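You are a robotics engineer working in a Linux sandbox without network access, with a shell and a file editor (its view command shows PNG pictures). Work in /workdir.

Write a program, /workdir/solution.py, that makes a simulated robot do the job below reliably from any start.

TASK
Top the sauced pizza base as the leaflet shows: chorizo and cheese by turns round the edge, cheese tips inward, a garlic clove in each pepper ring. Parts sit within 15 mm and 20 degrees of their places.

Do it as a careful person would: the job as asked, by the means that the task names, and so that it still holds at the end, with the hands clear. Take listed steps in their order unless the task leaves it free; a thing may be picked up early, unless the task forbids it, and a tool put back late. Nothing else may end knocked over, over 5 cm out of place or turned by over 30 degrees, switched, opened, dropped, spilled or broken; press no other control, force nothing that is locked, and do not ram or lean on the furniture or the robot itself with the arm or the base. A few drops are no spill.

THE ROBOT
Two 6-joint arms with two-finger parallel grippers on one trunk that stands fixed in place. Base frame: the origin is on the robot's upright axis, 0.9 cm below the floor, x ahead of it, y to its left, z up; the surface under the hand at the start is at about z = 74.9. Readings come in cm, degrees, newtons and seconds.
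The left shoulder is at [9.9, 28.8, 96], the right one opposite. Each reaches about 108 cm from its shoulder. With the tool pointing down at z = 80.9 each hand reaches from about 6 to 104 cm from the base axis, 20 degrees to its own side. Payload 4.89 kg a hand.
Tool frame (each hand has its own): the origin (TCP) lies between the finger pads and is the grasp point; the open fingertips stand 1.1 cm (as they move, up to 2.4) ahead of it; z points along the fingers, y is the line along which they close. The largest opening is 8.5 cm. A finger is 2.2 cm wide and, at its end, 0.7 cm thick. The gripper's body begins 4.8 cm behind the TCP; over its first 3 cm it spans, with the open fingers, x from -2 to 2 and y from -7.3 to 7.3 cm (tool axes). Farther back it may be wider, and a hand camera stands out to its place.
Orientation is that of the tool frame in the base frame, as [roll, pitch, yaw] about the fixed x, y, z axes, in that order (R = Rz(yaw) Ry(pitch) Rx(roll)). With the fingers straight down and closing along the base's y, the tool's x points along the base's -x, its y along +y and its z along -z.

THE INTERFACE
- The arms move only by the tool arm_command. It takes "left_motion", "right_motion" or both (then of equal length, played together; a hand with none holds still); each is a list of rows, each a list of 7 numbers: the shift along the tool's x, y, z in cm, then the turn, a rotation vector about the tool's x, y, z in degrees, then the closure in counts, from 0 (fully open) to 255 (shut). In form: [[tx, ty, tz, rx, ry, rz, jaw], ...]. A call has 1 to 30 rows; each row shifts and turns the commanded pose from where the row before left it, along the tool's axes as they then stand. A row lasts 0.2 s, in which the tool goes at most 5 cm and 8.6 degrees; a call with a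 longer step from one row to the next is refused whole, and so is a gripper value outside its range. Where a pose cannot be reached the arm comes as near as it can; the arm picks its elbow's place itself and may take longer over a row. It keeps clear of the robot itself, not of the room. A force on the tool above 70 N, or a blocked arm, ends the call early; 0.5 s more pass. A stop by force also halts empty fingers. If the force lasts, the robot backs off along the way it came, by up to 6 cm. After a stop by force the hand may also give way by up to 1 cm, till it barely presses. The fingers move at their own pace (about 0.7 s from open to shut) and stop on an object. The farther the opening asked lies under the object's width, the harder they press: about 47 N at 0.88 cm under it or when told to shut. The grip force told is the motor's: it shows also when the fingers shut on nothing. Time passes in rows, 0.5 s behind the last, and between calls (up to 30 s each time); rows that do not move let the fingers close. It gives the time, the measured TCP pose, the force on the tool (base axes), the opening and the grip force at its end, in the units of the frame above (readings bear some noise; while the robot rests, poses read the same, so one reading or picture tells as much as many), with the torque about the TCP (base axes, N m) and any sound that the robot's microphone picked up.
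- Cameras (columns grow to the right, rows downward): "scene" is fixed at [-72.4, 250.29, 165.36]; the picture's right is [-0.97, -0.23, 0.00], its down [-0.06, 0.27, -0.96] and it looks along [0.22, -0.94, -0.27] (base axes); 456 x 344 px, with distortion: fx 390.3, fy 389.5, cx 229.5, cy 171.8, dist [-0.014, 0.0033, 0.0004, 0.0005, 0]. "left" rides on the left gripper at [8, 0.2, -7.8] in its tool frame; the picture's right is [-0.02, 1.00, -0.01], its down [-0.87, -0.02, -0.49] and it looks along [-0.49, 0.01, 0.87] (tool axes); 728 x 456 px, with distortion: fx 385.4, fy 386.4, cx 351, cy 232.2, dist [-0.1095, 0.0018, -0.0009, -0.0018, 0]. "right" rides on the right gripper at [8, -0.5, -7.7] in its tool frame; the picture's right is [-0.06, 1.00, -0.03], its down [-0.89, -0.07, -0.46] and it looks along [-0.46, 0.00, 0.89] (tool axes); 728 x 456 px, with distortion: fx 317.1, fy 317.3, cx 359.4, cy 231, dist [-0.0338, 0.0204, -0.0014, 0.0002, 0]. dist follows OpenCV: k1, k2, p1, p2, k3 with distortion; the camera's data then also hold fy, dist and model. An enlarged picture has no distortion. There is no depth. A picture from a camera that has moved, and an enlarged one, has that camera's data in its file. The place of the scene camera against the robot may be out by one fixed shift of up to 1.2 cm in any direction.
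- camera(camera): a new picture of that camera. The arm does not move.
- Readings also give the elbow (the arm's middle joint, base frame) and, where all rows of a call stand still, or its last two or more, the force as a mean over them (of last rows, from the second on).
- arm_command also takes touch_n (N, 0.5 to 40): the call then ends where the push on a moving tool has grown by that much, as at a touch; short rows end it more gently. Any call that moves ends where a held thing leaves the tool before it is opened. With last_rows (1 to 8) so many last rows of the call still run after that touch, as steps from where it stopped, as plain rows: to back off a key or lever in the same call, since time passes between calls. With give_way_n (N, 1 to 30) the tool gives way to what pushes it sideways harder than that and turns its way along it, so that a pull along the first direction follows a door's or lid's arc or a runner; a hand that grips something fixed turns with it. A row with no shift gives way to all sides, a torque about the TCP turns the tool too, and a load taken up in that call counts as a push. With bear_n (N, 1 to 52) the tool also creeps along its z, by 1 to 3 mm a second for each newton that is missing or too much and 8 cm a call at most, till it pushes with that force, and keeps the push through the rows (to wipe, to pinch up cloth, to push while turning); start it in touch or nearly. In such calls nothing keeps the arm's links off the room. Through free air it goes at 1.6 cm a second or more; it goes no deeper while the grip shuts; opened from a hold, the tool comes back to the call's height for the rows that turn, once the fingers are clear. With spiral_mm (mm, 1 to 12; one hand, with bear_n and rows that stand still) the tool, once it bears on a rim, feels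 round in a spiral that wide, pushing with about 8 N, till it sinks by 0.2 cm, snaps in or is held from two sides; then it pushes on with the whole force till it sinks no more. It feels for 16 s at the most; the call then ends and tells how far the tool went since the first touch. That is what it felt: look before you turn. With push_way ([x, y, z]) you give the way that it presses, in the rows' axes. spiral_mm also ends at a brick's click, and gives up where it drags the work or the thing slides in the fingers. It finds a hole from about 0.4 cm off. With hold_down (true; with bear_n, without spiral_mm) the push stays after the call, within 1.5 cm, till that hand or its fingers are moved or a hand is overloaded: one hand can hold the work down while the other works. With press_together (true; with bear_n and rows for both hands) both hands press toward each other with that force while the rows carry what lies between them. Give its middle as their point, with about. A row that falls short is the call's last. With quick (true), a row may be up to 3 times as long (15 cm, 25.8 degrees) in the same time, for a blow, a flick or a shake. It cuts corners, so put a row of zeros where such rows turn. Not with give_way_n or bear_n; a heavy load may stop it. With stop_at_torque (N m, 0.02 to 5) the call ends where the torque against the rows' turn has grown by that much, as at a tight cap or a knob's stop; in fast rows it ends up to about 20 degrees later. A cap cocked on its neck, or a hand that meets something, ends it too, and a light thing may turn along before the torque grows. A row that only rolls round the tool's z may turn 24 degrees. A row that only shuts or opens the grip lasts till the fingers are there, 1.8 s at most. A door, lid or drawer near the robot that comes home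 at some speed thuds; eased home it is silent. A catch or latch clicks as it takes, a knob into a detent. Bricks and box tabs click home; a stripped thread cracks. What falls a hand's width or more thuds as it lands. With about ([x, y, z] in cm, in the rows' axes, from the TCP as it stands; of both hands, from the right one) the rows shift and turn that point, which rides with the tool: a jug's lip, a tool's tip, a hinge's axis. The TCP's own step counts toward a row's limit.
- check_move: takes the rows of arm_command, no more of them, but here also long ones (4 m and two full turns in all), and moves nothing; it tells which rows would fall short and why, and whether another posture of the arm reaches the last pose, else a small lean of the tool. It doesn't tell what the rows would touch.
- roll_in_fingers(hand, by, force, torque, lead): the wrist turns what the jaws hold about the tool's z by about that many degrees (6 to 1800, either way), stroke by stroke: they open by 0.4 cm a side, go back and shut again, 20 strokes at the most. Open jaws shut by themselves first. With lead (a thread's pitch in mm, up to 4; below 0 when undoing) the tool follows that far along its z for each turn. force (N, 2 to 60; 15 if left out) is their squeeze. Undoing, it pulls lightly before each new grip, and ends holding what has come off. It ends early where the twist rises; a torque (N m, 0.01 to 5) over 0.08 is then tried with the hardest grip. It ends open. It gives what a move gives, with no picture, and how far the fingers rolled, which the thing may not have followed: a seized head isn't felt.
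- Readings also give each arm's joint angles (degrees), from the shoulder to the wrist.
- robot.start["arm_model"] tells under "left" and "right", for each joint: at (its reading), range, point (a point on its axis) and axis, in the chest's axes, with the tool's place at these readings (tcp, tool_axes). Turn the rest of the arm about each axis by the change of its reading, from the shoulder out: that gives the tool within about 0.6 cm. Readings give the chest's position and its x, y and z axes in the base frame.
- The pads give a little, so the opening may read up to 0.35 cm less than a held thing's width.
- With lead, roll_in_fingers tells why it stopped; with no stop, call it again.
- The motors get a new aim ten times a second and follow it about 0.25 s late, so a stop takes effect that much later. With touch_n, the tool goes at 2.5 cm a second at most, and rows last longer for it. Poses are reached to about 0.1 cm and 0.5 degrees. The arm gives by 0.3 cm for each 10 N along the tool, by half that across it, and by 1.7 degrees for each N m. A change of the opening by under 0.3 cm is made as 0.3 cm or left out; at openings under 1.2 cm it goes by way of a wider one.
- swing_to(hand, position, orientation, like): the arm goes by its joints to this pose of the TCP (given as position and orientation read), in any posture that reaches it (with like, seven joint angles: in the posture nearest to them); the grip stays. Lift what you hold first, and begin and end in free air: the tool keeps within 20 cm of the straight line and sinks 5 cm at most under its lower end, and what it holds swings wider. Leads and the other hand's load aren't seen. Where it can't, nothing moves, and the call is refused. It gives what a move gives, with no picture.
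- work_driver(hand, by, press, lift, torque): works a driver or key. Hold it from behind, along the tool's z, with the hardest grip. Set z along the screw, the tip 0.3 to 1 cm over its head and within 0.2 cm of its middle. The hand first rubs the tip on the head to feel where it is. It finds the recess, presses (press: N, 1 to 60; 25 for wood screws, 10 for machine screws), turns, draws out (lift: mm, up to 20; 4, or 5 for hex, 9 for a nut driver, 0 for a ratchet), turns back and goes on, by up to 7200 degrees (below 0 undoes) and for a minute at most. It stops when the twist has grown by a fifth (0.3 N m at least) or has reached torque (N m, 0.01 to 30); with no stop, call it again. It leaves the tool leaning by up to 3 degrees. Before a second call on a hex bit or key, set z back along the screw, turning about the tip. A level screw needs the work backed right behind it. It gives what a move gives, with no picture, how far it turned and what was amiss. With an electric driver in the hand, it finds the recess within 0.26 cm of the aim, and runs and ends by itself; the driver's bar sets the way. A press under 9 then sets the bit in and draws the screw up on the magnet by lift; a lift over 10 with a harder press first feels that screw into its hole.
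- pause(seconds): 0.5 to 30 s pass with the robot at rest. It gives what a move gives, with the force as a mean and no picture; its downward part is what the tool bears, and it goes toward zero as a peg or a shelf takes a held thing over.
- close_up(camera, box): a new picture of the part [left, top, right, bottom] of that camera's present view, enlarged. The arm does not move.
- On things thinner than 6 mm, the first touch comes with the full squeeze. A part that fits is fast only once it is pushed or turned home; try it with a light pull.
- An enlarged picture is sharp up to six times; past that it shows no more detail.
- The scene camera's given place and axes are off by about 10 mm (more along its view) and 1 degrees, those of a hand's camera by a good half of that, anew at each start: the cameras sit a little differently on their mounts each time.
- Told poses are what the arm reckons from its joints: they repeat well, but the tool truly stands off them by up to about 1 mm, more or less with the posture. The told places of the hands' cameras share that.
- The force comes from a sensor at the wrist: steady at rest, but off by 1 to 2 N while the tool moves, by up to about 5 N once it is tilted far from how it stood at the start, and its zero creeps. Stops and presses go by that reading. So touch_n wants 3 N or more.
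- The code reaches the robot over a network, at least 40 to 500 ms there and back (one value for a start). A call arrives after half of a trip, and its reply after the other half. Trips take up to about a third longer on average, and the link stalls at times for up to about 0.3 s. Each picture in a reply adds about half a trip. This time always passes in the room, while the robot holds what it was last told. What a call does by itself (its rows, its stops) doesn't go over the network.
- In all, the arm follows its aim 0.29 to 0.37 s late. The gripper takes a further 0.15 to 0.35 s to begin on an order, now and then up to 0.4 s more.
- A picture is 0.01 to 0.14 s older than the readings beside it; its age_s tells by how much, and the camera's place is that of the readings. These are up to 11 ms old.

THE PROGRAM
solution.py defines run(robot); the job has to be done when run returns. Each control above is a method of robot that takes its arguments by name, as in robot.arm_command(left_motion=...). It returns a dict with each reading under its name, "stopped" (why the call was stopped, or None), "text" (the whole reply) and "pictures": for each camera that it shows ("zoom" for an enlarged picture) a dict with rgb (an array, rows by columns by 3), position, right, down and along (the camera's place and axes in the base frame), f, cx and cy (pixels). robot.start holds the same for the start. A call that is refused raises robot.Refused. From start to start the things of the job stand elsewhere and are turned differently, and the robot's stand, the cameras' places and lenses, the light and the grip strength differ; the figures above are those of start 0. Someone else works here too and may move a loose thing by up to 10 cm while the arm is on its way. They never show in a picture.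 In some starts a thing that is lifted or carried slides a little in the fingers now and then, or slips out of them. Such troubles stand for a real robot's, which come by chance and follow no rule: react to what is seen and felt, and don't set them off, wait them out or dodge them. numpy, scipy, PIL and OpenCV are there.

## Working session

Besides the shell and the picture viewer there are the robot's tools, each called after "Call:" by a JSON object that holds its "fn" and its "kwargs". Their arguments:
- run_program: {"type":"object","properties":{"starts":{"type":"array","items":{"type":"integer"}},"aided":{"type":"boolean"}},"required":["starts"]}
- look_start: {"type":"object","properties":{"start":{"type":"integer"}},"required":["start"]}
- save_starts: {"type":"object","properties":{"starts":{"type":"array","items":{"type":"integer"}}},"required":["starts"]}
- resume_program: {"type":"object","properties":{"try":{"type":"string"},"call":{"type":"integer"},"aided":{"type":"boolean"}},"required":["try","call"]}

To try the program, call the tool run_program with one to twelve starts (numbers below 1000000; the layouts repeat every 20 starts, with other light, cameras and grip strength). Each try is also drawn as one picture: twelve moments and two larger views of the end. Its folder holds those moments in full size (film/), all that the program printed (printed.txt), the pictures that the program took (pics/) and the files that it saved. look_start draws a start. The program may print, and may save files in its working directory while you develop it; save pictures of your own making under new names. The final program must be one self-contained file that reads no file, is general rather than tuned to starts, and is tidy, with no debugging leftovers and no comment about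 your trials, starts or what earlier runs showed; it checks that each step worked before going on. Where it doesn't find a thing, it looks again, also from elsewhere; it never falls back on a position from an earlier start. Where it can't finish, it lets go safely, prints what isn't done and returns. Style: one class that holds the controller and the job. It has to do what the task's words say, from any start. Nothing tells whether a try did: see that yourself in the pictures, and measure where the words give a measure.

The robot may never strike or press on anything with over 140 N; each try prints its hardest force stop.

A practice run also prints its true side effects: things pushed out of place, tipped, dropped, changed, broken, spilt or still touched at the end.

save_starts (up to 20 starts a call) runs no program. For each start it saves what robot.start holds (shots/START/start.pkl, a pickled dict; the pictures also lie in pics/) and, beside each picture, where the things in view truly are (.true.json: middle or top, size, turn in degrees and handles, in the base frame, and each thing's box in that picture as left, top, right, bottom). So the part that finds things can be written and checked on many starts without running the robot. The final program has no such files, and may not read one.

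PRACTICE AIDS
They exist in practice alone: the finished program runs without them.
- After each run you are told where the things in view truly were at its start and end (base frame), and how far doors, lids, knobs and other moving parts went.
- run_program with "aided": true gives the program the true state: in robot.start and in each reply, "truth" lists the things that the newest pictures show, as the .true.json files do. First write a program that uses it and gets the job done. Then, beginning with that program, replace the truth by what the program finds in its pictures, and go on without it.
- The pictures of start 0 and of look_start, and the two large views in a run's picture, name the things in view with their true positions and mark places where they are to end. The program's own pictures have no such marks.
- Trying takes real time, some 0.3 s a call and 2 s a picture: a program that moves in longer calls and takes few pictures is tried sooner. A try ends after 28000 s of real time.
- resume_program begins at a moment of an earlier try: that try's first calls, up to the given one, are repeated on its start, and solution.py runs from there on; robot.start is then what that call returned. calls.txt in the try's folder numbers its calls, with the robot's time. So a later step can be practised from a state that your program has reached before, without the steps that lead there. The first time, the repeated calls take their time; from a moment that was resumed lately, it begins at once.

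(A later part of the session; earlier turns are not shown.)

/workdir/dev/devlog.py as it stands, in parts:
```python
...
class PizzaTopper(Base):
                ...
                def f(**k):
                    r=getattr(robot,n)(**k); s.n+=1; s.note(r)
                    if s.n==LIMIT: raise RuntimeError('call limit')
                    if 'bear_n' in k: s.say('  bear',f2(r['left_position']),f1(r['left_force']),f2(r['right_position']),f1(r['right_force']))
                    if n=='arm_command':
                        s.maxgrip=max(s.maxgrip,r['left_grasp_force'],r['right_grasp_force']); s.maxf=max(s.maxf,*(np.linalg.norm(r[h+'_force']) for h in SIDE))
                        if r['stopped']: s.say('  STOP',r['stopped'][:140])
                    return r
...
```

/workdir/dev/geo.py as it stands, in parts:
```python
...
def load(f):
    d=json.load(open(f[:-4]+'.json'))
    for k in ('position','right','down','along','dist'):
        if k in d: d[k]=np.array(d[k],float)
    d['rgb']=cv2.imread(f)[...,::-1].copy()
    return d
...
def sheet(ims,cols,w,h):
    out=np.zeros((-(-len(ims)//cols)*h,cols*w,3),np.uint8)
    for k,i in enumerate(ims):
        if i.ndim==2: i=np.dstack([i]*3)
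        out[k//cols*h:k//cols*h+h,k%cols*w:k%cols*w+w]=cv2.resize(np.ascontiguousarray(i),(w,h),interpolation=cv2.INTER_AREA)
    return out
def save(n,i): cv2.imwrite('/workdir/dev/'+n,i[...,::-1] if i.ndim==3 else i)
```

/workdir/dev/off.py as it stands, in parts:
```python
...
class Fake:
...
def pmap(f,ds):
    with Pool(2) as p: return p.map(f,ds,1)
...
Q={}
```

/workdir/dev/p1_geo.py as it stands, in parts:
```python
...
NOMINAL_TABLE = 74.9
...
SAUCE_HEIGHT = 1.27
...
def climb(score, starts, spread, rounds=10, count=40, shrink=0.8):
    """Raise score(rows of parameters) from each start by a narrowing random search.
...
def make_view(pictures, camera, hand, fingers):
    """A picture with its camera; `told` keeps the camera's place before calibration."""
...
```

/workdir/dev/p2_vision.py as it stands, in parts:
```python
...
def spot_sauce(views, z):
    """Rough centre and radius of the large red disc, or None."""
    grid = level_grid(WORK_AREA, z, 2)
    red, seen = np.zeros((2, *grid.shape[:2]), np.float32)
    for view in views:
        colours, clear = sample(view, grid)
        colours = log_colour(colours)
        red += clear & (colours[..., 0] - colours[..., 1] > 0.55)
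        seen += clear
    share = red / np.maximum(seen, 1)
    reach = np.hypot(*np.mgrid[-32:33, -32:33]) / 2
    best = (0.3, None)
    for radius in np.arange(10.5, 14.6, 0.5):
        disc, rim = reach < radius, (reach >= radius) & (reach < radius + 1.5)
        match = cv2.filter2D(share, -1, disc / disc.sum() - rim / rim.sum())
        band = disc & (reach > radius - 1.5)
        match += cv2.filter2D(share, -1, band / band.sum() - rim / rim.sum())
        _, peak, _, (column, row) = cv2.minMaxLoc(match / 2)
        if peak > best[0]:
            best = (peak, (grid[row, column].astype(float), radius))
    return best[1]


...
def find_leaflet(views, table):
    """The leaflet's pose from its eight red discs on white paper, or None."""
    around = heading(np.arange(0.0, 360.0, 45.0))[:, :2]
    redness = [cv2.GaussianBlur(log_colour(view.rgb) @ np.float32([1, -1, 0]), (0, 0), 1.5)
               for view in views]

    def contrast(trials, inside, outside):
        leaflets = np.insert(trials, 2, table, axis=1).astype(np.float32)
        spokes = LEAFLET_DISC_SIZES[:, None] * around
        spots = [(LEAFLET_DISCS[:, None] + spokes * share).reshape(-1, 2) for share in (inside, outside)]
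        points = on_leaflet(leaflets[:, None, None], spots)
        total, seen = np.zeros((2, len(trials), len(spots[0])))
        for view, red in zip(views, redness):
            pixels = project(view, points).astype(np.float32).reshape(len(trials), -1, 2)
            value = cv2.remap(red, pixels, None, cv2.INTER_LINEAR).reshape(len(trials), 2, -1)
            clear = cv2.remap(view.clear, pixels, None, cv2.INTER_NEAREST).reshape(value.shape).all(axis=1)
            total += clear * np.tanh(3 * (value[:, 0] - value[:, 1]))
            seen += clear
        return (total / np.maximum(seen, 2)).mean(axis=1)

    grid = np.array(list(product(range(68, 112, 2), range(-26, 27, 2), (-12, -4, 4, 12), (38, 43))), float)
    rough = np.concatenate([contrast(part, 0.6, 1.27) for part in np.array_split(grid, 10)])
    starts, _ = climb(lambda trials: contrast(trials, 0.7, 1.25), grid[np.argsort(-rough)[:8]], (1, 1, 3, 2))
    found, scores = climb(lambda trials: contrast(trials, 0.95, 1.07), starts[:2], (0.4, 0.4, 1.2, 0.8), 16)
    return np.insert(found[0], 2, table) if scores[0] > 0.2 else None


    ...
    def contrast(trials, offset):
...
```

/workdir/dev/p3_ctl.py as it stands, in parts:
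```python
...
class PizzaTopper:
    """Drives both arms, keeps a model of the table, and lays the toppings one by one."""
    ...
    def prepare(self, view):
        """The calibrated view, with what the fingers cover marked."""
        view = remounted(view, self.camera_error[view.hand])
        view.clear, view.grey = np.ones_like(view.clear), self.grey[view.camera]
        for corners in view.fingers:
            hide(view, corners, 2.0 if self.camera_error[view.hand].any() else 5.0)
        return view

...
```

Call:
{"fn": "run_program", "kwargs": {"starts": [5001,5241,5281,5101,5201,5041,5061,142,143,144,149,151], "aided": true}}

```text
start 5001: the program ran to its end; ended at 110 s after 78 calls; force stops 0; side effects: none; picture: runs/033_start5001/film.png
truly, at the start (base frame, cm): chorizo slice middle [52.1, 5.8, 74.0], turned 141.0 degrees; sheep cheese piece middle [105.6, -32.6, 74.1], turned -18.0 degrees; chorizo slice middle [81.4, 15.3, 75.3], turned 60.0 degrees; sheep cheese piece middle [49.7, -14.8, 74.1], turned 144.0 degrees; chorizo slice middle [55.7, -7.8, 74.0], turned -99.0 degrees; sheep cheese piece middle [81.7, -54.1, 74.1], turned 22.0 degrees; chorizo slice middle [82.2, 32.6, 75.3], turned 149.0 degrees; sheep cheese piece middle [81.3, -26.5, 75.4], turned -175.0 degrees; chorizo slice middle [64.6, 24.3, 75.3], turned -137.0 degrees; sheep cheese piece middle [91.7, -26.0, 75.4], turned -136.0 degrees; chorizo slice middle [50.7, 25.3, 74.0], turned -3.0 degrees; green pepper ring middle [81.3, 41.4, 74.1], turned -44.0 degrees; garlic clove middle [92.0, 38.2, 74.2], turned 99.0 degrees; yellow pepper ring middle [83.6, 21.4, 75.4], turned 130.0 degrees; garlic clove middle [89.1, -19.6, 74.2], turned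 175.0 degrees; green pepper ring middle [83.3, -39.8, 75.4], turned 72.0 degrees
truly, at the end (base frame, cm): chorizo slice middle [52.1, 5.8, 74.0], turned 141.0 degrees; sheep cheese piece middle [105.6, -32.6, 74.1], turned -18.0 degrees; chorizo slice middle [81.4, 15.3, 75.3], turned 60.0 degrees; sheep cheese piece middle [49.7, -14.8, 74.1], turned 144.0 degrees; chorizo slice middle [55.7, -7.8, 74.0], turned -99.0 degrees; sheep cheese piece middle [81.7, -54.1, 74.1], turned 22.0 degrees; chorizo slice middle [82.2, 32.6, 75.3], turned 149.0 degrees; sheep cheese piece middle [81.3, -26.5, 75.4], turned -175.0 degrees; chorizo slice middle [64.6, 24.3, 75.3], turned -137.0 degrees; chorizo slice middle [50.7, 25.3, 74.0], turned -3.0 degrees; sheep cheese piece middle [86.9, -44.9, 75.4], turned 131.0 degrees; green pepper ring middle [81.3, 41.4, 74.1], turned -44.0 degrees; garlic clove middle [92.0, 38.2, 74.2], turned 99.0 degrees; yellow pepper ring middle [83.6, 21.4, 75.4], turned 130.0 degrees; green pepper ring middle [83.3, -39.8, 75.4], turned 72.0 degrees; garlic clove middle [92.6, 32.3, 74.2], turned 6.0 degrees
grip 0.3 force 2.7 real 84s 
Stopped: the pizza base or the leaflet is nowhere to be seen
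Not done; still to be laid: all toppings

start 5241: the program ran to its end; ended at 1379 s after 605 calls; force stops 0; side effects: none; picture: runs/033_start5241/film.png
truly, at the start (base frame, cm): chorizo slice middle [52.1, 5.8, 74.0], turned 141.0 degrees; sheep cheese piece middle [105.6, -32.6, 74.1], turned -18.0 degrees; chorizo slice middle [81.4, 15.3, 75.3], turned 60.0 degrees; sheep cheese piece middle [49.7, -14.8, 74.1], turned 144.0 degrees; chorizo slice middle [55.7, -7.8, 74.0], turned -99.0 degrees; sheep cheese piece middle [81.7, -54.1, 74.1], turned 22.0 degrees; chorizo slice middle [82.2, 32.6, 75.3], turned 149.0 degrees; sheep cheese piece middle [81.3, -26.5, 75.4], turned -175.0 degrees; chorizo slice middle [64.6, 24.3, 75.3], turned -137.0 degrees; sheep cheese piece middle [91.7, -26.0, 75.4], turned -136.0 degrees; chorizo slice middle [50.7, 25.3, 74.0], turned -3.0 degrees; sheep cheese piece middle [86.9, -44.9, 75.4], turned 131.0 degrees; green pepper ring middle [81.3, 41.4, 74.1], turned -44.0 degrees; garlic clove middle [91.8, 37.9, 74.2], turned 95.0 degrees; yellow pepper ring middle [83.6, 21.4, 75.4], turned 130.0 degrees; garlic clove middle [89.1, -19.6, 74.2], turned 175.0 degrees
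truly, at the end (base frame, cm): chorizo slice middle [86.2, 1.5, 75.2], turned -154.0 degrees; sheep cheese piece middle [74.0, -13.8, 75.3], turned -113.0 degrees; chorizo slice middle [76.7, 5.7, 75.2], turned -20.0 degrees; sheep cheese piece middle [81.8, 4.6, 75.3], turned 67.0 degrees; chorizo slice middle [68.5, -0.6, 75.2], turned -94.0 degrees; sheep cheese piece middle [88.0, -3.5, 75.3], turned 7.0 degrees; chorizo slice middle [87.5, -8.7, 75.2], turned 146.0 degrees; sheep cheese piece middle [71.8, 3.3, 75.3], turned 127.0 degrees; chorizo slice middle [79.2, -14.8, 75.2], turned 158.0 degrees; sheep cheese piece middle [84.0, -12.6, 75.3], turned -53.0 degrees; chorizo slice middle [69.7, -10.9, 75.2], turned 37.0 degrees; sheep cheese piece middle [68.0, -5.9, 75.3], turned -173.0 degrees; green pepper ring middle [82.0, -6.3, 75.3], turned -119.0 degrees; garlic clove middle [76.4, -8.5, 75.4], turned -113.0 degrees; yellow pepper ring middle [76.3, -8.7, 75.3], turned 69.0 degrees; garlic clove middle [82.1, -6.4, 75.4], turned -22.0 degrees
TRUE worst (0.59 6.00 0.00)
grip 5.3 force 4.2 real 1116s doubt@160 notthere@164 search@164 roll@262 rest@262 roll@289 rest@312 lost@367
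The pizza is topped as the leaflet shows.

start 5281: the program ran to its end; ended at 2131 s after 1000 calls; force stops 0; side effects: none; picture: runs/033_start5281/film.png
truly, at the start (base frame, cm): chorizo slice middle [52.1, 5.8, 74.0], turned 141.0 degrees; sheep cheese piece middle [105.6, -32.6, 74.1], turned -18.0 degrees; chorizo slice middle [81.4, 15.3, 75.3], turned 60.0 degrees; sheep cheese piece middle [49.7, -14.8, 74.1], turned 144.0 degrees; chorizo slice middle [55.7, -7.8, 74.0], turned -99.0 degrees; sheep cheese piece middle [81.7, -54.1, 74.1], turned 22.0 degrees; chorizo slice middle [82.2, 32.6, 75.3], turned 149.0 degrees; sheep cheese piece middle [81.3, -26.5, 75.4], turned -175.0 degrees; chorizo slice middle [64.6, 24.3, 75.3], turned -137.0 degrees; sheep cheese piece middle [91.7, -26.0, 75.4], turned -136.0 degrees; chorizo slice middle [50.7, 25.3, 74.0], turned -3.0 degrees; green pepper ring middle [81.3, 41.4, 74.1], turned -44.0 degrees; garlic clove middle [92.1, 38.4, 74.3], turned 91.0 degrees; yellow pepper ring middle [83.6, 21.4, 75.4], turned 130.0 degrees; garlic clove middle [89.1, -19.6, 74.2], turned 175.0 degrees; garlic clove middle [92.8, 32.4, 74.2], turned 6.0 degrees
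truly, at the end (base frame, cm): chorizo slice middle [86.2, 1.6, 75.2], turned -152.0 degrees; sheep cheese piece middle [81.8, 4.6, 75.3], turned 68.0 degrees; chorizo slice middle [69.6, -10.8, 75.2], turned 114.0 degrees; sheep cheese piece middle [74.1, -13.8, 75.3], turned -112.0 degrees; sheep cheese piece middle [84.0, -12.6, 75.3], turned -53.0 degrees; chorizo slice middle [68.4, -0.5, 75.2], turned 136.0 degrees; chorizo slice middle [79.2, -14.8, 75.2], turned 139.0 degrees; sheep cheese piece middle [67.9, -6.0, 75.3], turned -173.0 degrees; chorizo slice middle [87.5, -8.7, 75.2], turned -30.0 degrees; sheep cheese piece middle [87.9, -3.3, 75.3], turned 8.0 degrees; green pepper ring middle [82.1, -6.3, 75.3], turned -114.0 degrees; garlic clove middle [54.1, -23.9, 74.3], turned -14.0 degrees; yellow pepper ring middle [76.3, -8.6, 75.3], turned 69.0 degrees; garlic clove middle [73.7, -2.8, 75.4], turned 158.0 degrees; green pepper ring middle [73.8, -2.9, 75.3], turned 65.0 degrees; garlic clove middle [79.7, -0.5, 75.4], turned 68.0 degrees
grip 3.2 force 4.4 real 1734s roll@173 rest@173 notthere@239 notthere@244 notthere@248 notthere@252 search@252 notthere@289 notthere@294 notthere@298 search@298 notthere@335 search@335 notthere@372 notthere@376 notthere@381 notthere@386 search@386 lost@453 lost@537 notthere@683 notthere@688 notthere@692 notthere@696 search@696 notthere@733 notthere@737 search@737 notthere@774 notthere@778
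Stopped: call limit
Not done; still to be laid: garlic

start 5101: the program ran to its end; ended at 1477 s after 652 calls; force stops 0; side effects: none; picture: runs/033_start5101/film.png
truly, at the start (base frame, cm): chorizo slice middle [52.1, 5.8, 74.0], turned 141.0 degrees; sheep cheese piece middle [105.6, -32.6, 74.1], turned -18.0 degrees; chorizo slice middle [81.4, 15.3, 75.3], turned 60.0 degrees; sheep cheese piece middle [49.7, -14.8, 74.1], turned 144.0 degrees; chorizo slice middle [55.7, -7.8, 74.0], turned -99.0 degrees; sheep cheese piece middle [81.7, -54.1, 74.1], turned 22.0 degrees; chorizo slice middle [82.2, 32.6, 75.3], turned 149.0 degrees; sheep cheese piece middle [81.3, -26.5, 75.4], turned -175.0 degrees; chorizo slice middle [64.6, 24.3, 75.3], turned -137.0 degrees; sheep cheese piece middle [91.7, -26.0, 75.4], turned -136.0 degrees; chorizo slice middle [50.7, 25.3, 74.0], turned -3.0 degrees; green pepper ring middle [81.3, 41.4, 74.1], turned -44.0 degrees; garlic clove middle [93.0, 38.2, 74.2], turned 119.0 degrees; yellow pepper ring middle [83.6, 21.4, 75.4], turned 130.0 degrees; garlic clove middle [89.1, -19.6, 74.2], turned 175.0 degrees; green pepper ring middle [83.3, -39.8, 75.4], turned 72.0 degrees
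truly, at the end (base frame, cm): chorizo slice middle [69.7, -11.0, 75.2], turned -153.0 degrees; sheep cheese piece middle [81.8, 4.5, 75.3], turned 67.0 degrees; chorizo slice middle [76.7, 5.7, 75.2], turned -20.0 degrees; sheep cheese piece middle [68.1, -5.9, 75.3], turned -173.0 degrees; chorizo slice middle [87.5, -8.6, 75.2], turned -92.0 degrees; sheep cheese piece middle [74.1, -13.9, 75.3], turned -113.0 degrees; chorizo slice middle [86.2, 1.5, 75.2], turned -174.0 degrees; sheep cheese piece middle [72.0, 3.4, 75.3], turned 127.0 degrees; chorizo slice middle [79.3, -14.8, 75.2], turned 167.0 degrees; sheep cheese piece middle [84.0, -12.7, 75.3], turned -53.0 degrees; chorizo slice middle [68.5, -0.6, 75.2], turned -21.0 degrees; sheep cheese piece middle [88.1, -3.5, 75.3], turned 7.0 degrees; green pepper ring middle [81.9, -6.2, 75.3], turned -114.0 degrees; garlic clove middle [76.5, -8.6, 75.4], turned -111.0 degrees; yellow pepper ring middle [76.3, -8.7, 75.3], turned 76.0 degrees; garlic clove middle [74.1, -2.9, 75.4], turned 158.0 degrees
TRUE worst (0.49 9.00 0.00)
grip 3.8 force 7.5 real 1222s doubt@174 notthere@178 roll@207 notthere@211 notthere@215 notthere@220 search@220 roll@283 notthere@287 search@287 roll@331 notthere@335 notthere@339 search@339 roll@383 lost@585
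The pizza is topped as the leaflet shows.

start 5201: the program ran to its end; ended at 1864 s after 779 calls; force stops 0; side effects: none; picture: runs/033_start5201/film.png
truly, at the start (base frame, cm): chorizo slice middle [52.1, 5.8, 74.0], turned 141.0 degrees; sheep cheese piece middle [105.6, -32.6, 74.1], turned -18.0 degrees; chorizo slice middle [81.4, 15.3, 75.3], turned 60.0 degrees; sheep cheese piece middle [49.7, -14.8, 74.1], turned 144.0 degrees; chorizo slice middle [55.7, -7.8, 74.0], turned -99.0 degrees; sheep cheese piece middle [81.7, -54.1, 74.1], turned 22.0 degrees; chorizo slice middle [82.2, 32.6, 75.3], turned 149.0 degrees; sheep cheese piece middle [81.3, -26.5, 75.4], turned -175.0 degrees; chorizo slice middle [64.6, 24.3, 75.3], turned -137.0 degrees; sheep cheese piece middle [91.7, -26.0, 75.4], turned -136.0 degrees; chorizo slice middle [50.7, 25.3, 74.0], turned -3.0 degrees; green pepper ring middle [81.3, 41.4, 74.1], turned -44.0 degrees; garlic clove middle [93.3, 38.6, 74.2], turned 117.0 degrees; yellow pepper ring middle [83.6, 21.4, 75.4], turned 130.0 degrees; garlic clove middle [89.1, -19.6, 74.2], turned 175.0 degrees; garlic clove middle [92.8, 32.4, 74.2], turned 5.0 degrees
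truly, at the end (base frame, cm): chorizo slice middle [79.1, -14.9, 75.2], turned 68.0 degrees; sheep cheese piece middle [81.8, 4.4, 75.3], turned 66.0 degrees; chorizo slice middle [86.1, 1.5, 75.2], turned 101.0 degrees; sheep cheese piece middle [88.0, -3.5, 75.3], turned 7.0 degrees; chorizo slice middle [87.5, -8.7, 75.2], turned -89.0 degrees; sheep cheese piece middle [84.1, -12.7, 75.3], turned -53.0 degrees; chorizo slice middle [76.7, 5.5, 75.2], turned 58.0 degrees; sheep cheese piece middle [71.9, 3.3, 75.3], turned 127.0 degrees; chorizo slice middle [69.7, -10.9, 75.2], turned -95.0 degrees; sheep cheese piece middle [74.0, -13.9, 75.3], turned -113.0 degrees; chorizo slice middle [68.4, -0.6, 75.2], turned -25.0 degrees; sheep cheese piece middle [68.0, -5.7, 75.3], turned -174.0 degrees; green pepper ring middle [81.9, -6.4, 75.3], turned -118.0 degrees; garlic clove middle [82.0, -6.6, 75.4], turned -22.0 degrees; yellow pepper ring middle [76.3, -8.6, 75.3], turned 66.0 degrees; garlic clove middle [73.9, -3.1, 75.4], turned 157.0 degrees
TRUE worst (0.47 5.00 168.00)
grip 5.9 force 5.0 real 1422s roll@197 notthere@201 notthere@226 search@226 roll@270 notthere@274 search@274 roll@318 notthere@322 search@322 roll@366 notthere@370 notthere@374 search@374 roll@418 notthere@422 search@422 roll@466 notthere@470 search@470 lost@595
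The pizza is topped as the leaflet shows.

start 5041: the program ran to its end; ended at 1244 s after 515 calls; force stops 0; side effects: none; picture: runs/033_start5041/film.png
truly, at the start (base frame, cm): chorizo slice middle [52.1, 5.8, 74.0], turned 141.0 degrees; sheep cheese piece middle [105.6, -32.6, 74.1], turned -18.0 degrees; chorizo slice middle [81.4, 15.3, 75.3], turned 60.0 degrees; sheep cheese piece middle [49.7, -14.8, 74.1], turned 144.0 degrees; chorizo slice middle [55.7, -7.8, 74.0], turned -99.0 degrees; sheep cheese piece middle [81.7, -54.1, 74.1], turned 22.0 degrees; chorizo slice middle [82.2, 32.6, 75.3], turned 149.0 degrees; sheep cheese piece middle [81.3, -26.5, 75.4], turned -175.0 degrees; chorizo slice middle [64.6, 24.3, 75.3], turned -137.0 degrees; sheep cheese piece middle [91.7, -26.0, 75.4], turned -136.0 degrees; chorizo slice middle [50.7, 25.3, 74.0], turned -3.0 degrees; green pepper ring middle [81.3, 41.4, 74.1], turned -44.0 degrees; garlic clove middle [91.6, 37.3, 74.3], turned 99.0 degrees; yellow pepper ring middle [83.6, 21.4, 75.4], turned 130.0 degrees; garlic clove middle [89.1, -19.6, 74.2], turned 175.0 degrees; garlic clove middle [92.6, 32.3, 74.2], turned 4.0 degrees
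truly, at the end (base frame, cm): chorizo slice middle [86.1, 1.6, 75.2], turned -161.0 degrees; sheep cheese piece middle [81.8, 4.5, 75.3], turned 68.0 degrees; chorizo slice middle [76.5, 5.5, 75.2], turned -9.0 degrees; sheep cheese piece middle [73.9, -13.8, 75.3], turned -113.0 degrees; chorizo slice middle [69.7, -11.0, 75.2], turned -22.0 degrees; sheep cheese piece middle [87.9, -3.4, 75.3], turned 7.0 degrees; chorizo slice middle [79.2, -14.9, 75.2], turned 100.0 degrees; sheep cheese piece middle [84.0, -12.6, 75.3], turned -53.0 degrees; chorizo slice middle [87.4, -8.7, 75.2], turned -162.0 degrees; sheep cheese piece middle [67.9, -5.8, 75.3], turned -173.0 degrees; chorizo slice middle [68.3, -0.7, 75.2], turned -21.0 degrees; sheep cheese piece middle [71.8, 3.4, 75.3], turned 127.0 degrees; green pepper ring middle [73.9, -3.0, 75.3], turned -114.0 degrees; garlic clove middle [79.5, -0.5, 75.4], turned 68.0 degrees; yellow pepper ring middle [76.2, -8.7, 75.3], turned 68.0 degrees; garlic clove middle [76.3, -8.6, 75.4], turned -116.0 degrees
TRUE worst (0.44 4.50 4.00)
grip 2.5 force 4.4 real 1021s roll@193 rest@193 roll@222 lost@330
The pizza is topped as the leaflet shows.

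start 5061: the program ran to its end; ended at 1211 s after 551 calls; force stops 0; side effects: none; picture: runs/033_start5061/film.png
truly, at the start (base frame, cm): chorizo slice middle [52.1, 5.8, 74.0], turned 141.0 degrees; sheep cheese piece middle [105.6, -32.6, 74.1], turned -18.0 degrees; chorizo slice middle [81.4, 15.3, 75.3], turned 60.0 degrees; sheep cheese piece middle [49.7, -14.8, 74.1], turned 144.0 degrees; chorizo slice middle [55.7, -7.8, 74.0], turned -99.0 degrees; sheep cheese piece middle [81.7, -54.1, 74.1], turned 22.0 degrees; chorizo slice middle [82.2, 32.6, 75.3], turned 149.0 degrees; sheep cheese piece middle [81.3, -26.5, 75.4], turned -175.0 degrees; chorizo slice middle [64.6, 24.3, 75.3], turned -137.0 degrees; sheep cheese piece middle [91.7, -26.0, 75.4], turned -136.0 degrees; chorizo slice middle [50.7, 25.3, 74.0], turned -3.0 degrees; sheep cheese piece middle [86.9, -44.9, 75.4], turned 131.0 degrees; green pepper ring middle [81.3, 41.4, 74.1], turned -44.0 degrees; garlic clove middle [92.1, 38.3, 74.2], turned 102.0 degrees; yellow pepper ring middle [83.6, 21.4, 75.4], turned 130.0 degrees; garlic clove middle [89.1, -19.6, 74.2], turned 175.0 degrees
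truly, at the end (base frame, cm): chorizo slice middle [86.1, 1.6, 75.2], turned 145.0 degrees; sheep cheese piece middle [81.7, 4.5, 75.3], turned 68.0 degrees; chorizo slice middle [87.4, -8.5, 75.2], turned 54.0 degrees; sheep cheese piece middle [73.9, -13.9, 75.3], turned -113.0 degrees; chorizo slice middle [69.6, -10.8, 75.2], turned -87.0 degrees; sheep cheese piece middle [71.9, 3.5, 75.3], turned 127.0 degrees; chorizo slice middle [68.5, -0.5, 75.2], turned 122.0 degrees; sheep cheese piece middle [67.8, -5.9, 75.3], turned -173.0 degrees; chorizo slice middle [79.2, -14.8, 75.2], turned 162.0 degrees; sheep cheese piece middle [83.9, -12.5, 75.3], turned -53.0 degrees; chorizo slice middle [76.7, 5.8, 75.2], turned -87.0 degrees; sheep cheese piece middle [87.6, -3.3, 75.3], turned 7.0 degrees; green pepper ring middle [82.0, -6.2, 75.3], turned -112.0 degrees; garlic clove middle [79.4, -0.5, 75.4], turned 69.0 degrees; yellow pepper ring middle [76.1, -8.5, 75.3], turned 67.0 degrees; garlic clove middle [73.6, -2.7, 75.4], turned 156.0 degrees
TRUE worst (0.50 4.50 1.00)
grip 5.2 force 3.7 real 1039s lost@121 notthere@128 search@128 roll@263 rest@263 roll@297
The pizza is topped as the leaflet shows.

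start 142: the program ran to its end; ended at 1059 s after 489 calls; force stops 0; side effects: none; picture: runs/033_start142/film.png
truly, at the start (base frame, cm): chorizo slice middle [78.0, 16.3, 74.9], turned -120.0 degrees; sheep cheese piece middle [71.1, -50.4, 75.0], turned 26.0 degrees; chorizo slice middle [56.5, 10.1, 74.9], turned 66.0 degrees; sheep cheese piece middle [40.8, -20.3, 73.8], turned -66.0 degrees; chorizo slice middle [43.9, 2.1, 73.8], turned -12.0 degrees; sheep cheese piece middle [61.0, -28.0, 75.0], turned 171.0 degrees; chorizo slice middle [82.1, 20.6, 73.8], turned 174.0 degrees; chorizo slice middle [78.5, 36.2, 73.8], turned 111.0 degrees; sheep cheese piece middle [43.4, -31.6, 73.8], turned 4.0 degrees; chorizo slice middle [62.0, 15.1, 74.9], turned -104.0 degrees; sheep cheese piece middle [64.5, -55.5, 73.8], turned -100.0 degrees; yellow pepper ring middle [67.2, -32.0, 75.0], turned -51.0 degrees; garlic clove middle [91.9, 23.3, 74.0], turned -54.0 degrees; green pepper ring middle [64.1, -42.4, 75.0], turned -171.0 degrees; garlic clove middle [85.4, -35.0, 74.0], turned -116.0 degrees; yellow pepper ring middle [67.1, 27.6, 75.0], turned -89.0 degrees
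truly, at the end (base frame, cm): chorizo slice middle [61.2, 1.0, 75.0], turned -176.0 degrees; sheep cheese piece middle [54.8, -11.8, 75.0], turned -162.0 degrees; chorizo slice middle [57.4, -16.3, 75.0], turned 128.0 degrees; sheep cheese piece middle [73.9, -5.8, 75.0], turned 17.0 degrees; chorizo slice middle [71.3, -1.2, 75.0], turned 72.0 degrees; sheep cheese piece middle [56.9, -2.1, 75.0], turned 137.0 degrees; chorizo slice middle [74.4, -11.0, 75.0], turned 166.0 degrees; sheep cheese piece middle [71.7, -15.4, 75.0], turned -43.0 degrees; chorizo slice middle [54.3, -6.5, 75.0], turned 81.0 degrees; sheep cheese piece middle [66.5, 1.0, 75.0], turned 78.0 degrees; chorizo slice middle [67.4, -18.5, 75.0], turned -168.0 degrees; sheep cheese piece middle [62.2, -18.4, 75.0], turned -102.0 degrees; yellow pepper ring middle [60.0, -7.8, 75.0], turned -14.0 degrees; garlic clove middle [65.5, -4.5, 75.2], turned 78.0 degrees; green pepper ring middle [65.3, -4.6, 75.0], turned -104.0 degrees; garlic clove middle [63.3, -13.0, 75.2], turned -104.0 degrees
TRUE worst (0.38 2.50 1.00)
grip 5.0 force 4.5 real 929s rest@153
The pizza is topped as the leaflet shows.

start 143: the program ran to its end; ended at 1007 s after 484 calls; force stops 0; side effects: none; picture: runs/033_start143/film.png
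truly, at the start (base frame, cm): chorizo slice middle [53.9, 35.2, 75.2], turned 8.0 degrees; sheep cheese piece middle [70.7, -37.7, 75.2], turned 167.0 degrees; chorizo slice middle [61.9, 34.3, 75.2], turned -17.0 degrees; sheep cheese piece middle [49.4, -53.0, 74.1], turned -19.0 degrees; chorizo slice middle [81.5, 12.1, 74.1], turned 2.0 degrees; sheep cheese piece middle [58.2, -55.9, 74.1], turned 86.0 degrees; sheep cheese piece middle [48.1, -10.5, 74.1], turned -10.0 degrees; chorizo slice middle [54.3, 29.8, 75.2], turned -103.0 degrees; sheep cheese piece middle [82.0, -22.9, 74.1], turned 161.0 degrees; chorizo slice middle [46.2, 23.0, 74.1], turned -154.0 degrees; sheep cheese piece middle [62.1, -45.4, 75.2], turned 13.0 degrees; green pepper ring middle [74.4, -29.5, 75.2], turned 57.0 degrees; garlic clove middle [76.9, 26.0, 75.4], turned -95.0 degrees; yellow pepper ring middle [66.8, 22.3, 75.2], turned -150.0 degrees; garlic clove middle [78.7, -32.9, 75.4], turned -11.0 degrees; green pepper ring middle [74.8, 13.1, 75.2], turned 24.0 degrees
truly, at the end (base frame, cm): chorizo slice middle [72.8, 2.3, 75.3], turned 55.0 degrees; sheep cheese piece middle [75.9, -1.6, 75.3], turned 26.0 degrees; chorizo slice middle [71.4, -15.4, 75.3], turned -91.0 degrees; sheep cheese piece middle [66.2, -16.0, 75.3], turned -94.0 degrees; chorizo slice middle [77.2, -6.9, 75.3], turned 15.0 degrees; sheep cheese piece middle [75.2, -11.6, 75.3], turned -34.0 degrees; chorizo slice middle [61.1, -14.7, 75.3], turned 172.0 degrees; sheep cheese piece middle [67.8, 4.0, 75.3], turned 86.0 degrees; chorizo slice middle [62.5, 3.1, 75.3], turned -121.0 degrees; sheep cheese piece middle [58.8, -0.3, 75.3], turned 146.0 degrees; chorizo slice middle [56.8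, -5.4, 75.3], turned -148.0 degrees; sheep cheese piece middle [57.9, -10.2, 75.3], turned -155.0 degrees; green pepper ring middle [62.6, -5.7, 75.3], turned 87.0 degrees; garlic clove middle [71.4, -6.3, 75.5], turned -1.0 degrees; yellow pepper ring middle [66.6, -10.4, 75.3], turned 175.0 degrees; garlic clove middle [66.7, -10.3, 75.5], turned -88.0 degrees
TRUE worst (0.42 6.50 3.00)
grip 4.1 force 3.0 real 879s lost@221
The pizza is topped as the leaflet shows.

start 144: the program ran to its end; ended at 1118 s after 488 calls; force stops 0; side effects: none; picture: runs/033_start144/film.png
truly, at the start (base frame, cm): chorizo slice middle [58.6, 46.3, 75.7], turned -13.0 degrees; sheep cheese piece middle [59.0, -32.2, 74.6], turned 62.0 degrees; chorizo slice middle [50.5, 37.5, 74.6], turned -131.0 degrees; sheep cheese piece middle [53.2, 3.5, 74.6], turned 120.0 degrees; chorizo slice middle [36.7, 39.5, 74.6], turned 32.0 degrees; sheep cheese piece middle [71.4, -9.7, 75.8], turned -89.0 degrees; chorizo slice middle [94.2, 53.5, 74.6], turned 30.0 degrees; sheep cheese piece middle [52.3, -13.5, 74.6], turned -46.0 degrees; chorizo slice middle [46.3, 43.7, 74.6], turned 54.0 degrees; sheep cheese piece middle [81.0, -0.2, 75.8], turned -48.0 degrees; chorizo slice middle [45.7, 19.1, 74.6], turned -124.0 degrees; sheep cheese piece middle [87.0, -12.6, 75.8], turned -54.0 degrees; green pepper ring middle [77.7, -6.1, 75.8], turned -167.0 degrees; garlic clove middle [82.5, 45.3, 75.9], turned 11.0 degrees; yellow pepper ring middle [72.8, 40.2, 75.8], turned -131.0 degrees; garlic clove middle [84.9, -8.8, 75.9], turned -151.0 degrees
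truly, at the end (base frame, cm): chorizo slice middle [68.3, 27.3, 75.8], turned -78.0 degrees; sheep cheese piece middle [64.0, 24.5, 75.8], turned 136.0 degrees; chorizo slice middle [73.9, 8.0, 75.8], turned 141.0 degrees; sheep cheese piece middle [73.4, 27.2, 75.8], turned 76.0 degrees; chorizo slice middle [64.1, 10.5, 75.8], turned 64.0 degrees; sheep cheese piece middle [61.6, 14.9, 75.8], turned -164.0 degrees; chorizo slice middle [80.9, 15.2, 75.8], turned 69.0 degrees; sheep cheese piece middle [68.6, 8.2, 75.8], turned -104.0 degrees; chorizo slice middle [61.3, 20.2, 75.8], turned 17.0 degrees; sheep cheese piece middle [80.4, 20.4, 75.8], turned 16.0 degrees; chorizo slice middle [78.1, 25.0, 75.8], turned -69.0 degrees; sheep cheese piece middle [78.1, 10.8, 75.8], turned -44.0 degrees; green pepper ring middle [75.3, 16.6, 75.8], turned 166.0 degrees; garlic clove middle [72.1, 22.0, 76.0], turned 77.0 degrees; yellow pepper ring middle [72.1, 21.9, 75.8], turned -106.0 degrees; garlic clove middle [70.0, 13.5, 76.0], turned -104.0 degrees
TRUE worst (0.32 2.00 1.00)
grip 3.9 force 2.8 real 936s lost@314 touch@315
The pizza is topped as the leaflet shows.

start 149: the program ran to its end; ended at 959 s after 458 calls; force stops 0; side effects: none; picture: runs/033_start149/film.png
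truly, at the start (base frame, cm): chorizo slice middle [75.3, 47.3, 73.8], turned -66.0 degrees; sheep cheese piece middle [85.9, -50.8, 73.9], turned 27.0 degrees; chorizo slice middle [83.5, 30.7, 75.1], turned 132.0 degrees; sheep cheese piece middle [61.4, -25.3, 75.1], turned -16.0 degrees; chorizo slice middle [106.7, 18.3, 73.8], turned -137.0 degrees; sheep cheese piece middle [98.7, -40.5, 73.9], turned 5.0 degrees; chorizo slice middle [50.0, 19.1, 73.8], turned 124.0 degrees; sheep cheese piece middle [62.4, -46.7, 75.1], turned -57.0 degrees; chorizo slice middle [49.5, 31.1, 73.8], turned -41.0 degrees; sheep cheese piece middle [52.0, -29.8, 75.1], turned 157.0 degrees; chorizo slice middle [63.9, 15.6, 73.8], turned 62.0 degrees; sheep cheese piece middle [86.3, -25.3, 73.9], turned 17.0 degrees; yellow pepper ring middle [84.2, 15.0, 75.1], turned 19.0 degrees; garlic clove middle [92.2, 22.3, 75.3], turned 38.0 degrees; green pepper ring middle [81.6, 23.2, 75.1], turned -42.0 degrees; garlic clove middle [78.1, -33.7, 75.3], turned 81.0 degrees
truly, at the end (base frame, cm): chorizo slice middle [63.6, -3.3, 75.1], turned -78.0 degrees; sheep cheese piece middle [74.6, -13.2, 75.1], turned -88.0 degrees; chorizo slice middle [85.1, -2.2, 75.1], turned 128.0 degrees; sheep cheese piece middle [83.6, -7.7, 75.1], turned -28.0 degrees; chorizo slice middle [80.2, -11.9, 75.1], turned -158.0 degrees; sheep cheese piece middle [83.1, 2.8, 75.1], turned 34.0 degrees; chorizo slice middle [68.6, 6.2, 75.1], turned 100.0 degrees; sheep cheese piece middle [65.6, -8.4, 75.1], turned -148.0 degrees; chorizo slice middle [79.4, 6.8, 75.1], turned 10.0 degrees; sheep cheese piece middle [65.0, 1.9, 75.1], turned 152.0 degrees; chorizo slice middle [69.4, -12.4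, 75.1], turned 56.0 degrees; sheep cheese piece middle [74.0, 7.6, 75.1], turned 93.0 degrees; yellow pepper ring middle [78.9, -2.6, 75.1], turned -3.0 degrees; garlic clove middle [74.7, -7.1, 75.3], turned -89.0 degrees; green pepper ring middle [74.6, -7.4, 75.1], turned -88.0 degrees; garlic clove middle [74.2, 1.8, 75.3], turned 92.0 degrees
TRUE worst (0.53 5.50 1.00)
grip 3.9 force 3.1 real 851s 
The pizza is topped as the leaflet shows.

start 151: the program ran to its end; ended at 1045 s after 463 calls; force stops 0; side effects: none; picture: runs/033_start151/film.png
truly, at the start (base frame, cm): chorizo slice middle [42.6, 26.5, 73.7], turned 53.0 degrees; chorizo slice middle [61.8, 24.3, 75.0], turned -87.0 degrees; sheep cheese piece middle [71.5, -28.6, 75.0], turned -101.0 degrees; chorizo slice middle [65.1, 41.5, 73.7], turned -139.0 degrees; chorizo slice middle [86.4, 28.9, 75.0], turned 49.0 degrees; sheep cheese piece middle [60.7, -35.7, 75.0], turned 38.0 degrees; chorizo slice middle [68.0, 11.5, 74.3], turned -120.0 degrees; sheep cheese piece middle [51.5, -14.5, 73.8], turned 64.0 degrees; chorizo slice middle [60.2, 19.5, 75.0], turned -158.0 degrees; sheep cheese piece middle [89.0, -40.1, 73.8], turned -87.0 degrees; green pepper ring middle [80.9, 30.3, 75.0], turned 28.0 degrees; garlic clove middle [92.7, 18.3, 73.9], turned -159.0 degrees; yellow pepper ring middle [65.5, -30.1, 75.0], turned -91.0 degrees; garlic clove middle [69.7, -40.3, 75.2], turned 137.0 degrees; green pepper ring middle [77.0, 10.6, 75.0], turned 66.0 degrees; garlic clove middle [82.4, 13.0, 75.2], turned 78.0 degrees
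truly, at the end (base frame, cm): chorizo slice middle [72.6, 1.8, 75.0], turned -39.0 degrees; sheep cheese piece middle [73.5, -17.6, 75.0], turned -71.0 degrees; chorizo slice middle [60.9, -11.3, 75.0], turned -99.0 degrees; sheep cheese piece middle [77.1, -0.9, 75.0], turned 48.0 degrees; chorizo slice middle [62.9, -1.4, 75.0], turned 139.0 degrees; sheep cheese piece middle [64.0, -15.5, 75.0], turned -132.0 degrees; chorizo slice middle [79.9, -5.1, 75.0], turned 63.0 degrees; sheep cheese piece middle [80.2, -10.3, 75.0], turned -12.0 degrees; chorizo slice middle [78.0, -14.9, 75.0], turned -69.0 degrees; sheep cheese piece middle [60.9, -6.1, 75.0], turned 168.0 degrees; chorizo slice middle [68.5, -18.0, 75.0], turned 111.0 degrees; sheep cheese piece middle [67.4, 1.2, 75.0], turned 108.0 degrees; green pepper ring middle [66.4, -9.5, 75.0], turned 17.0 degrees; garlic clove middle [69.4, -3.9, 75.1], turned 105.0 degrees; yellow pepper ring middle [69.2, -4.1, 75.0], turned 16.0 degrees; garlic clove middle [66.6, -9.5, 75.1], turned -162.0 degrees
TRUE worst (0.40 3.00 0.00)
grip 3.8 force 2.7 real 895s 
The pizza is topped as the leaflet shows.
```

```bash
cd /workdir/dev && cat geo.py | grep -n "^def " ; cat > t37.py <<'E'
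from off import *
d='/workdir/runs/'+sys.argv[1]
D=pickle.load(open(d+'/data.pkl','rb'))
s=PizzaTopper(Fake(int(d.split('start')[-1]))); s.log=D['log']
fs=[f for f in sorted(glob.glob(d+'/pics/*.png'),key=lambda f:int(f.split('/')[-1].split('_')[0])) if '/000_' not in f]
V=[s.prepare(make_view({l['hand']:load(f)},l['hand'],l['hand'],l['fingers'])) for f,l in zip(fs[:12],s.log[:12])]
print(spot_sauce(V,NOMINAL_TABLE+SAUCE_HEIGHT),find_leaflet(V,NOMINAL_TABLE))
save('t.png',sheet([v.rgb.astype(np.uint8) for v in V],3,485,304))
E
python3 t37.py 033_start5001
```

```text
2:def load(f):
8:def proj(pic,P):
13:def samp(pic,P):
16:def loadrun(d):
22:def sheet(ims,cols,w,h):
28:def save(n,i): cv2.imwrite('/workdir/dev/'+n,i[...,::-1] if i.ndim==3 else i)
(array([77.5 , -4.5 , 76.17]), np.float64(13.5)) None
```

View /workdir/dev/t.png

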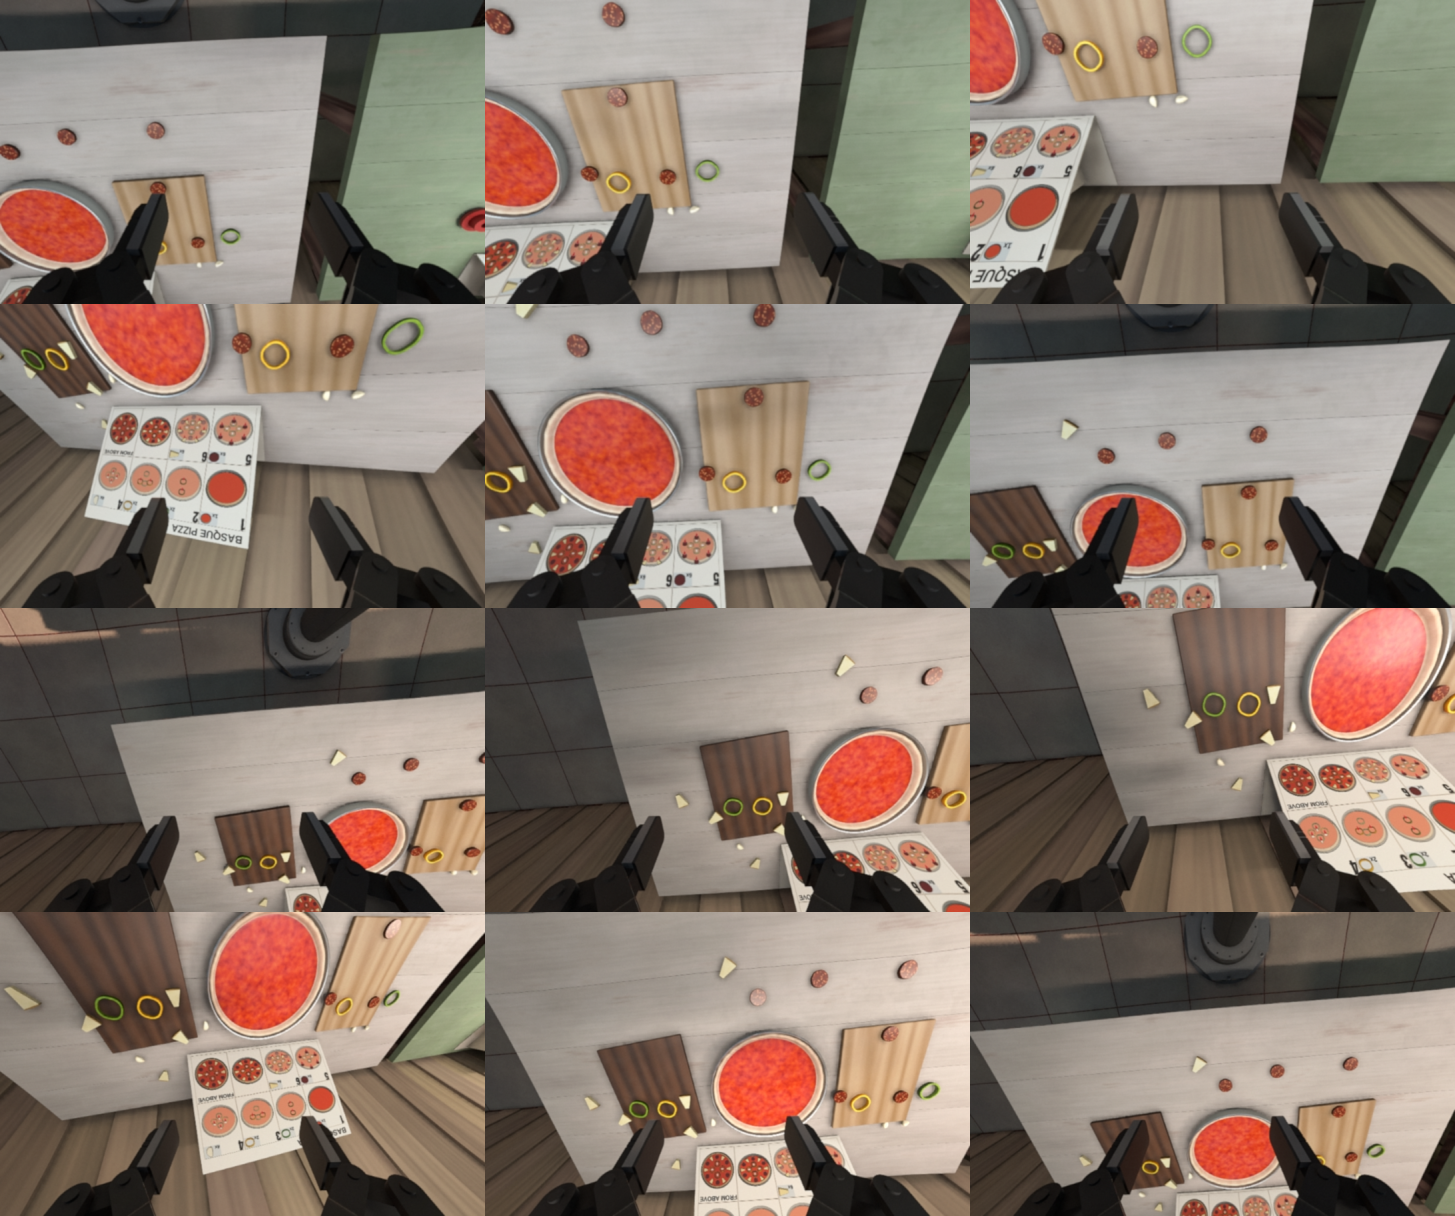

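```bash
cd /workdir/dev && python3 - <<'E'
p='p2_vision.py'; s=open(p).read()
s=s.replace("""    starts, _ = climb(lambda trials: contrast(trials, 0.7, 1.25), grid[np.argsort(-rough)[:8]], (1, 1, 3, 2))
""","""    starts, _ = climb(lambda trials: contrast(trials, 0.7, 1.25), grid[np.argsort(-rough)[:8]], (1, 1, 3, 2))
    Q['mid'] = (rough.max(), starts[0], _[0])  #DEV
""").replace("""    return np.insert(found[0], 2, table) if scores[0] > 0.2 else None
""","""    Q['fine'] = (found[0], scores[0])  #DEV
    return np.insert(found[0], 2, table) if scores[0] > 0.2 else None
""")
open(p,'w').write(s)
E
cat > t37.py <<'E'
from off import *
def one(d):
    D=pickle.load(open(d+'/data.pkl','rb'))
    s=PizzaTopper(Fake(int(d.split('start')[-1]))); s.log=D['log']
    fs=[f for f in sorted(glob.glob(d+'/pics/*.png'),key=lambda f:int(f.split('/')[-1].split('_')[0])) if '/000_' not in f]
    V=[s.prepare(make_view({l['hand']:load(f)},l['hand'],l['hand'],l['fingers'])) for f,l in zip(fs[:12],s.log[:12])]
    L=find_leaflet(V,NOMINAL_TABLE); spot_sauce(V,NOMINAL_TABLE+SAUCE_HEIGHT)
    return '%s table %.1f rough %.2f mid %.2f fine %.2f sauce %.2f'%(d[-13:],D['table'],Q['mid'][0],Q['mid'][2],Q['fine'][1],Q.get('sauce',0))+(' err %s'%(L-D['leaflet']) if D['leaflet'] is not None and L is not None else ' %s %s'%(Q['mid'][1],Q['fine'][0]))
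print('\n'.join(pmap(one,sorted(glob.glob('/workdir/runs/03[13]_*')+glob.glob('/workdir/runs/029_*')))))
E
sed -i 's/^    return best\[1\]$/    Q["sauce"] = best[0]  #DEV\n    return best[1]/' p2_vision.py; grep -n "#DEV" p*.py; time python3 t37.py
```

```text
p2_vision.py:24:    Q["sauce"] = best[0]  #DEV
p2_vision.py:145:    Q['mid'] = (rough.max(), starts[0], _[0])  #DEV
p2_vision.py:147:    Q['fine'] = (found[0], scores[0])  #DEV
p2_vision.py:591:    piece.raw, piece.all = score, results  #DEV
s/029_start10 table 74.8 rough 0.58 mid 0.65 fine 0.28 sauce 0.70 err [ 0.89 -1.3   0.13  0.68 -0.89]
s/029_start11 table 73.4 rough 0.55 mid 0.71 fine 0.32 sauce 0.61 err [-1.01 -0.46  1.52  0.19 -1.77]
s/029_start12 table 74.4 rough 0.65 mid 0.79 fine 0.40 sauce 0.79 err [ 0.03 -0.05  0.48 -0.37 -0.92]
s/029_start14 table 74.5 rough 0.44 mid 0.60 fine 0.28 sauce 0.69 err [ 0.21 -0.01  0.36  0.12  0.41]
s/029_start16 table 73.6 rough 0.52 mid 0.68 fine 0.34 sauce 0.66 err [-0.1  -0.44  1.29  0.73 -1.99]
s/029_start17 table 75.0 rough 0.64 mid 0.77 fine 0.33 sauce 0.70 err [-0.05 -0.58 -0.06 -0.26  0.21]
s/029_start19 table 74.7 rough 0.59 mid 0.68 fine 0.31 sauce 0.69 err [-0.83 -0.3   0.18 -0.89  0.91]
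ns/029_start2 table 73.4 rough 0.53 mid 0.67 fine 0.29 sauce 0.64 err [-0.22  0.79  1.54 -0.28 -1.43]
ns/029_start3 table 73.6 rough 0.60 mid 0.62 fine 0.25 sauce 0.62 err [-0.34 -0.76  1.27  2.33 -2.38]
ns/029_start4 table 74.2 rough 0.60 mid 0.79 fine 0.43 sauce 0.85 err [-0.34  0.1   0.68 -0.3  -0.57]
ns/029_start7 table 73.7 rough 0.61 mid 0.77 fine 0.34 sauce 0.75 err [ 0.51  0.61  1.17  0.89 -1.17]
ns/029_start9 table 73.4 rough 0.64 mid 0.78 fine 0.38 sauce 0.82 err [-0.47  0.32  1.5   0.65 -0.7 ]
/031_start120 table 74.9 rough 0.51 mid 0.67 fine 0.28 sauce 0.70 err [-0.37 -0.32 -0.   -3.25  0.91]
/031_start121 table 73.6 rough 0.47 mid 0.51 fine 0.21 sauce 0.57 err [-0.77 -0.7   1.3   0.88 -2.68]
/031_start122 table 73.4 rough 0.57 mid 0.75 fine 0.36 sauce 0.76 err [-0.1  -0.19  1.53  0.65 -0.78]
/031_start125 table 73.3 rough 0.48 mid 0.60 fine 0.25 sauce 0.61 err [-0.09 -0.12  1.55 -0.35 -1.7 ]
/031_start126 table 74.1 rough 0.54 mid 0.81 fine 0.40 sauce 0.85 err [ 0.31  1.21  0.75  0.23 -0.48]
/031_start127 table 73.7 rough 0.48 mid 0.64 fine 0.32 sauce 0.64 err [ 0.14 -0.82  1.21  0.07 -0.08]
/031_start128 table 74.4 rough 0.64 mid 0.81 fine 0.38 sauce 0.78 err [ 0.27  0.24  0.53  0.52 -1.04]
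/031_start133 table 73.9 rough 0.56 mid 0.71 fine 0.30 sauce 0.75 err [-0.28  0.49  0.99 -0.24 -1.81]
/031_start135 table 73.6 rough 0.56 mid 0.63 fine 0.26 sauce 0.69 err [-0.12  0.56  1.33  0.21 -1.45]
/031_start136 table 73.6 rough 0.66 mid 0.84 fine 0.44 sauce 0.77 err [-1.05 -0.42  1.33 -0.39 -0.78]
/031_start137 table 74.9 rough 0.64 mid 0.79 fine 0.34 sauce 0.74 err [-0.37 -0.09 -0.04 -0.92  0.13]
/031_start138 table 73.4 rough 0.51 mid 0.60 fine 0.24 sauce 0.56 err [ 0.33 -0.22  1.47 -0.84 -2.61]
/033_start142 table 73.4 rough 0.62 mid 0.72 fine 0.34 sauce 0.75 err [-0.4   0.09  1.53 -1.12 -1.34]
/033_start143 table 73.6 rough 0.58 mid 0.62 fine 0.29 sauce 0.66 err [-1.03 -1.14  1.28  0.71 -1.49]
/033_start144 table 74.2 rough 0.61 mid 0.79 fine 0.41 sauce 0.72 err [ 0.29  0.55  0.7   0.14 -0.92]
/033_start149 table 73.4 rough 0.68 mid 0.73 fine 0.32 sauce 0.81 err [-0.53  0.3   1.51  0.64 -0.28]
/033_start151 table 73.3 rough 0.54 mid 0.65 fine 0.27 sauce 0.71 err [-0.54  0.59  1.55  0.88  0.11]
033_start5001 table 74.9 rough 0.41 mid 0.44 fine 0.15 sauce 0.50 [97.89 -3.86 -0.21 40.01] [97.89 -4.01  1.56 39.62]
033_start5041 table 73.6 rough 0.69 mid 0.76 fine 0.39 sauce 0.77 err [-0.86  0.4   1.33 -0.16 -0.95]
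033_start5061 table 73.6 rough 0.52 mid 0.54 fine 0.26 sauce 0.58 err [ 0.02 -0.77  1.29  0.51 -1.04]
033_start5101 table 73.7 rough 0.60 mid 0.75 fine 0.50 sauce 0.87 err [-0.1   0.1   1.24 -0.1  -0.57]
033_start5201 table 73.6 rough 0.52 mid 0.62 fine 0.27 sauce 0.65 err [ 0.24  0.26  1.27 -0.94 -0.85]
033_start5241 table 73.6 rough 0.50 mid 0.50 fine 0.20 sauce 0.57 [97.01 -3.52  1.84 41.95] [96.29 -2.44  3.44 42.05]
033_start5281 table 73.6 rough 0.60 mid 0.74 fine 0.36 sauce 0.82 err [-0.46  0.41  1.26 -0.91 -1.08]
real	0m20.871s
user	0m37.882s
sys	0m0.907s
```

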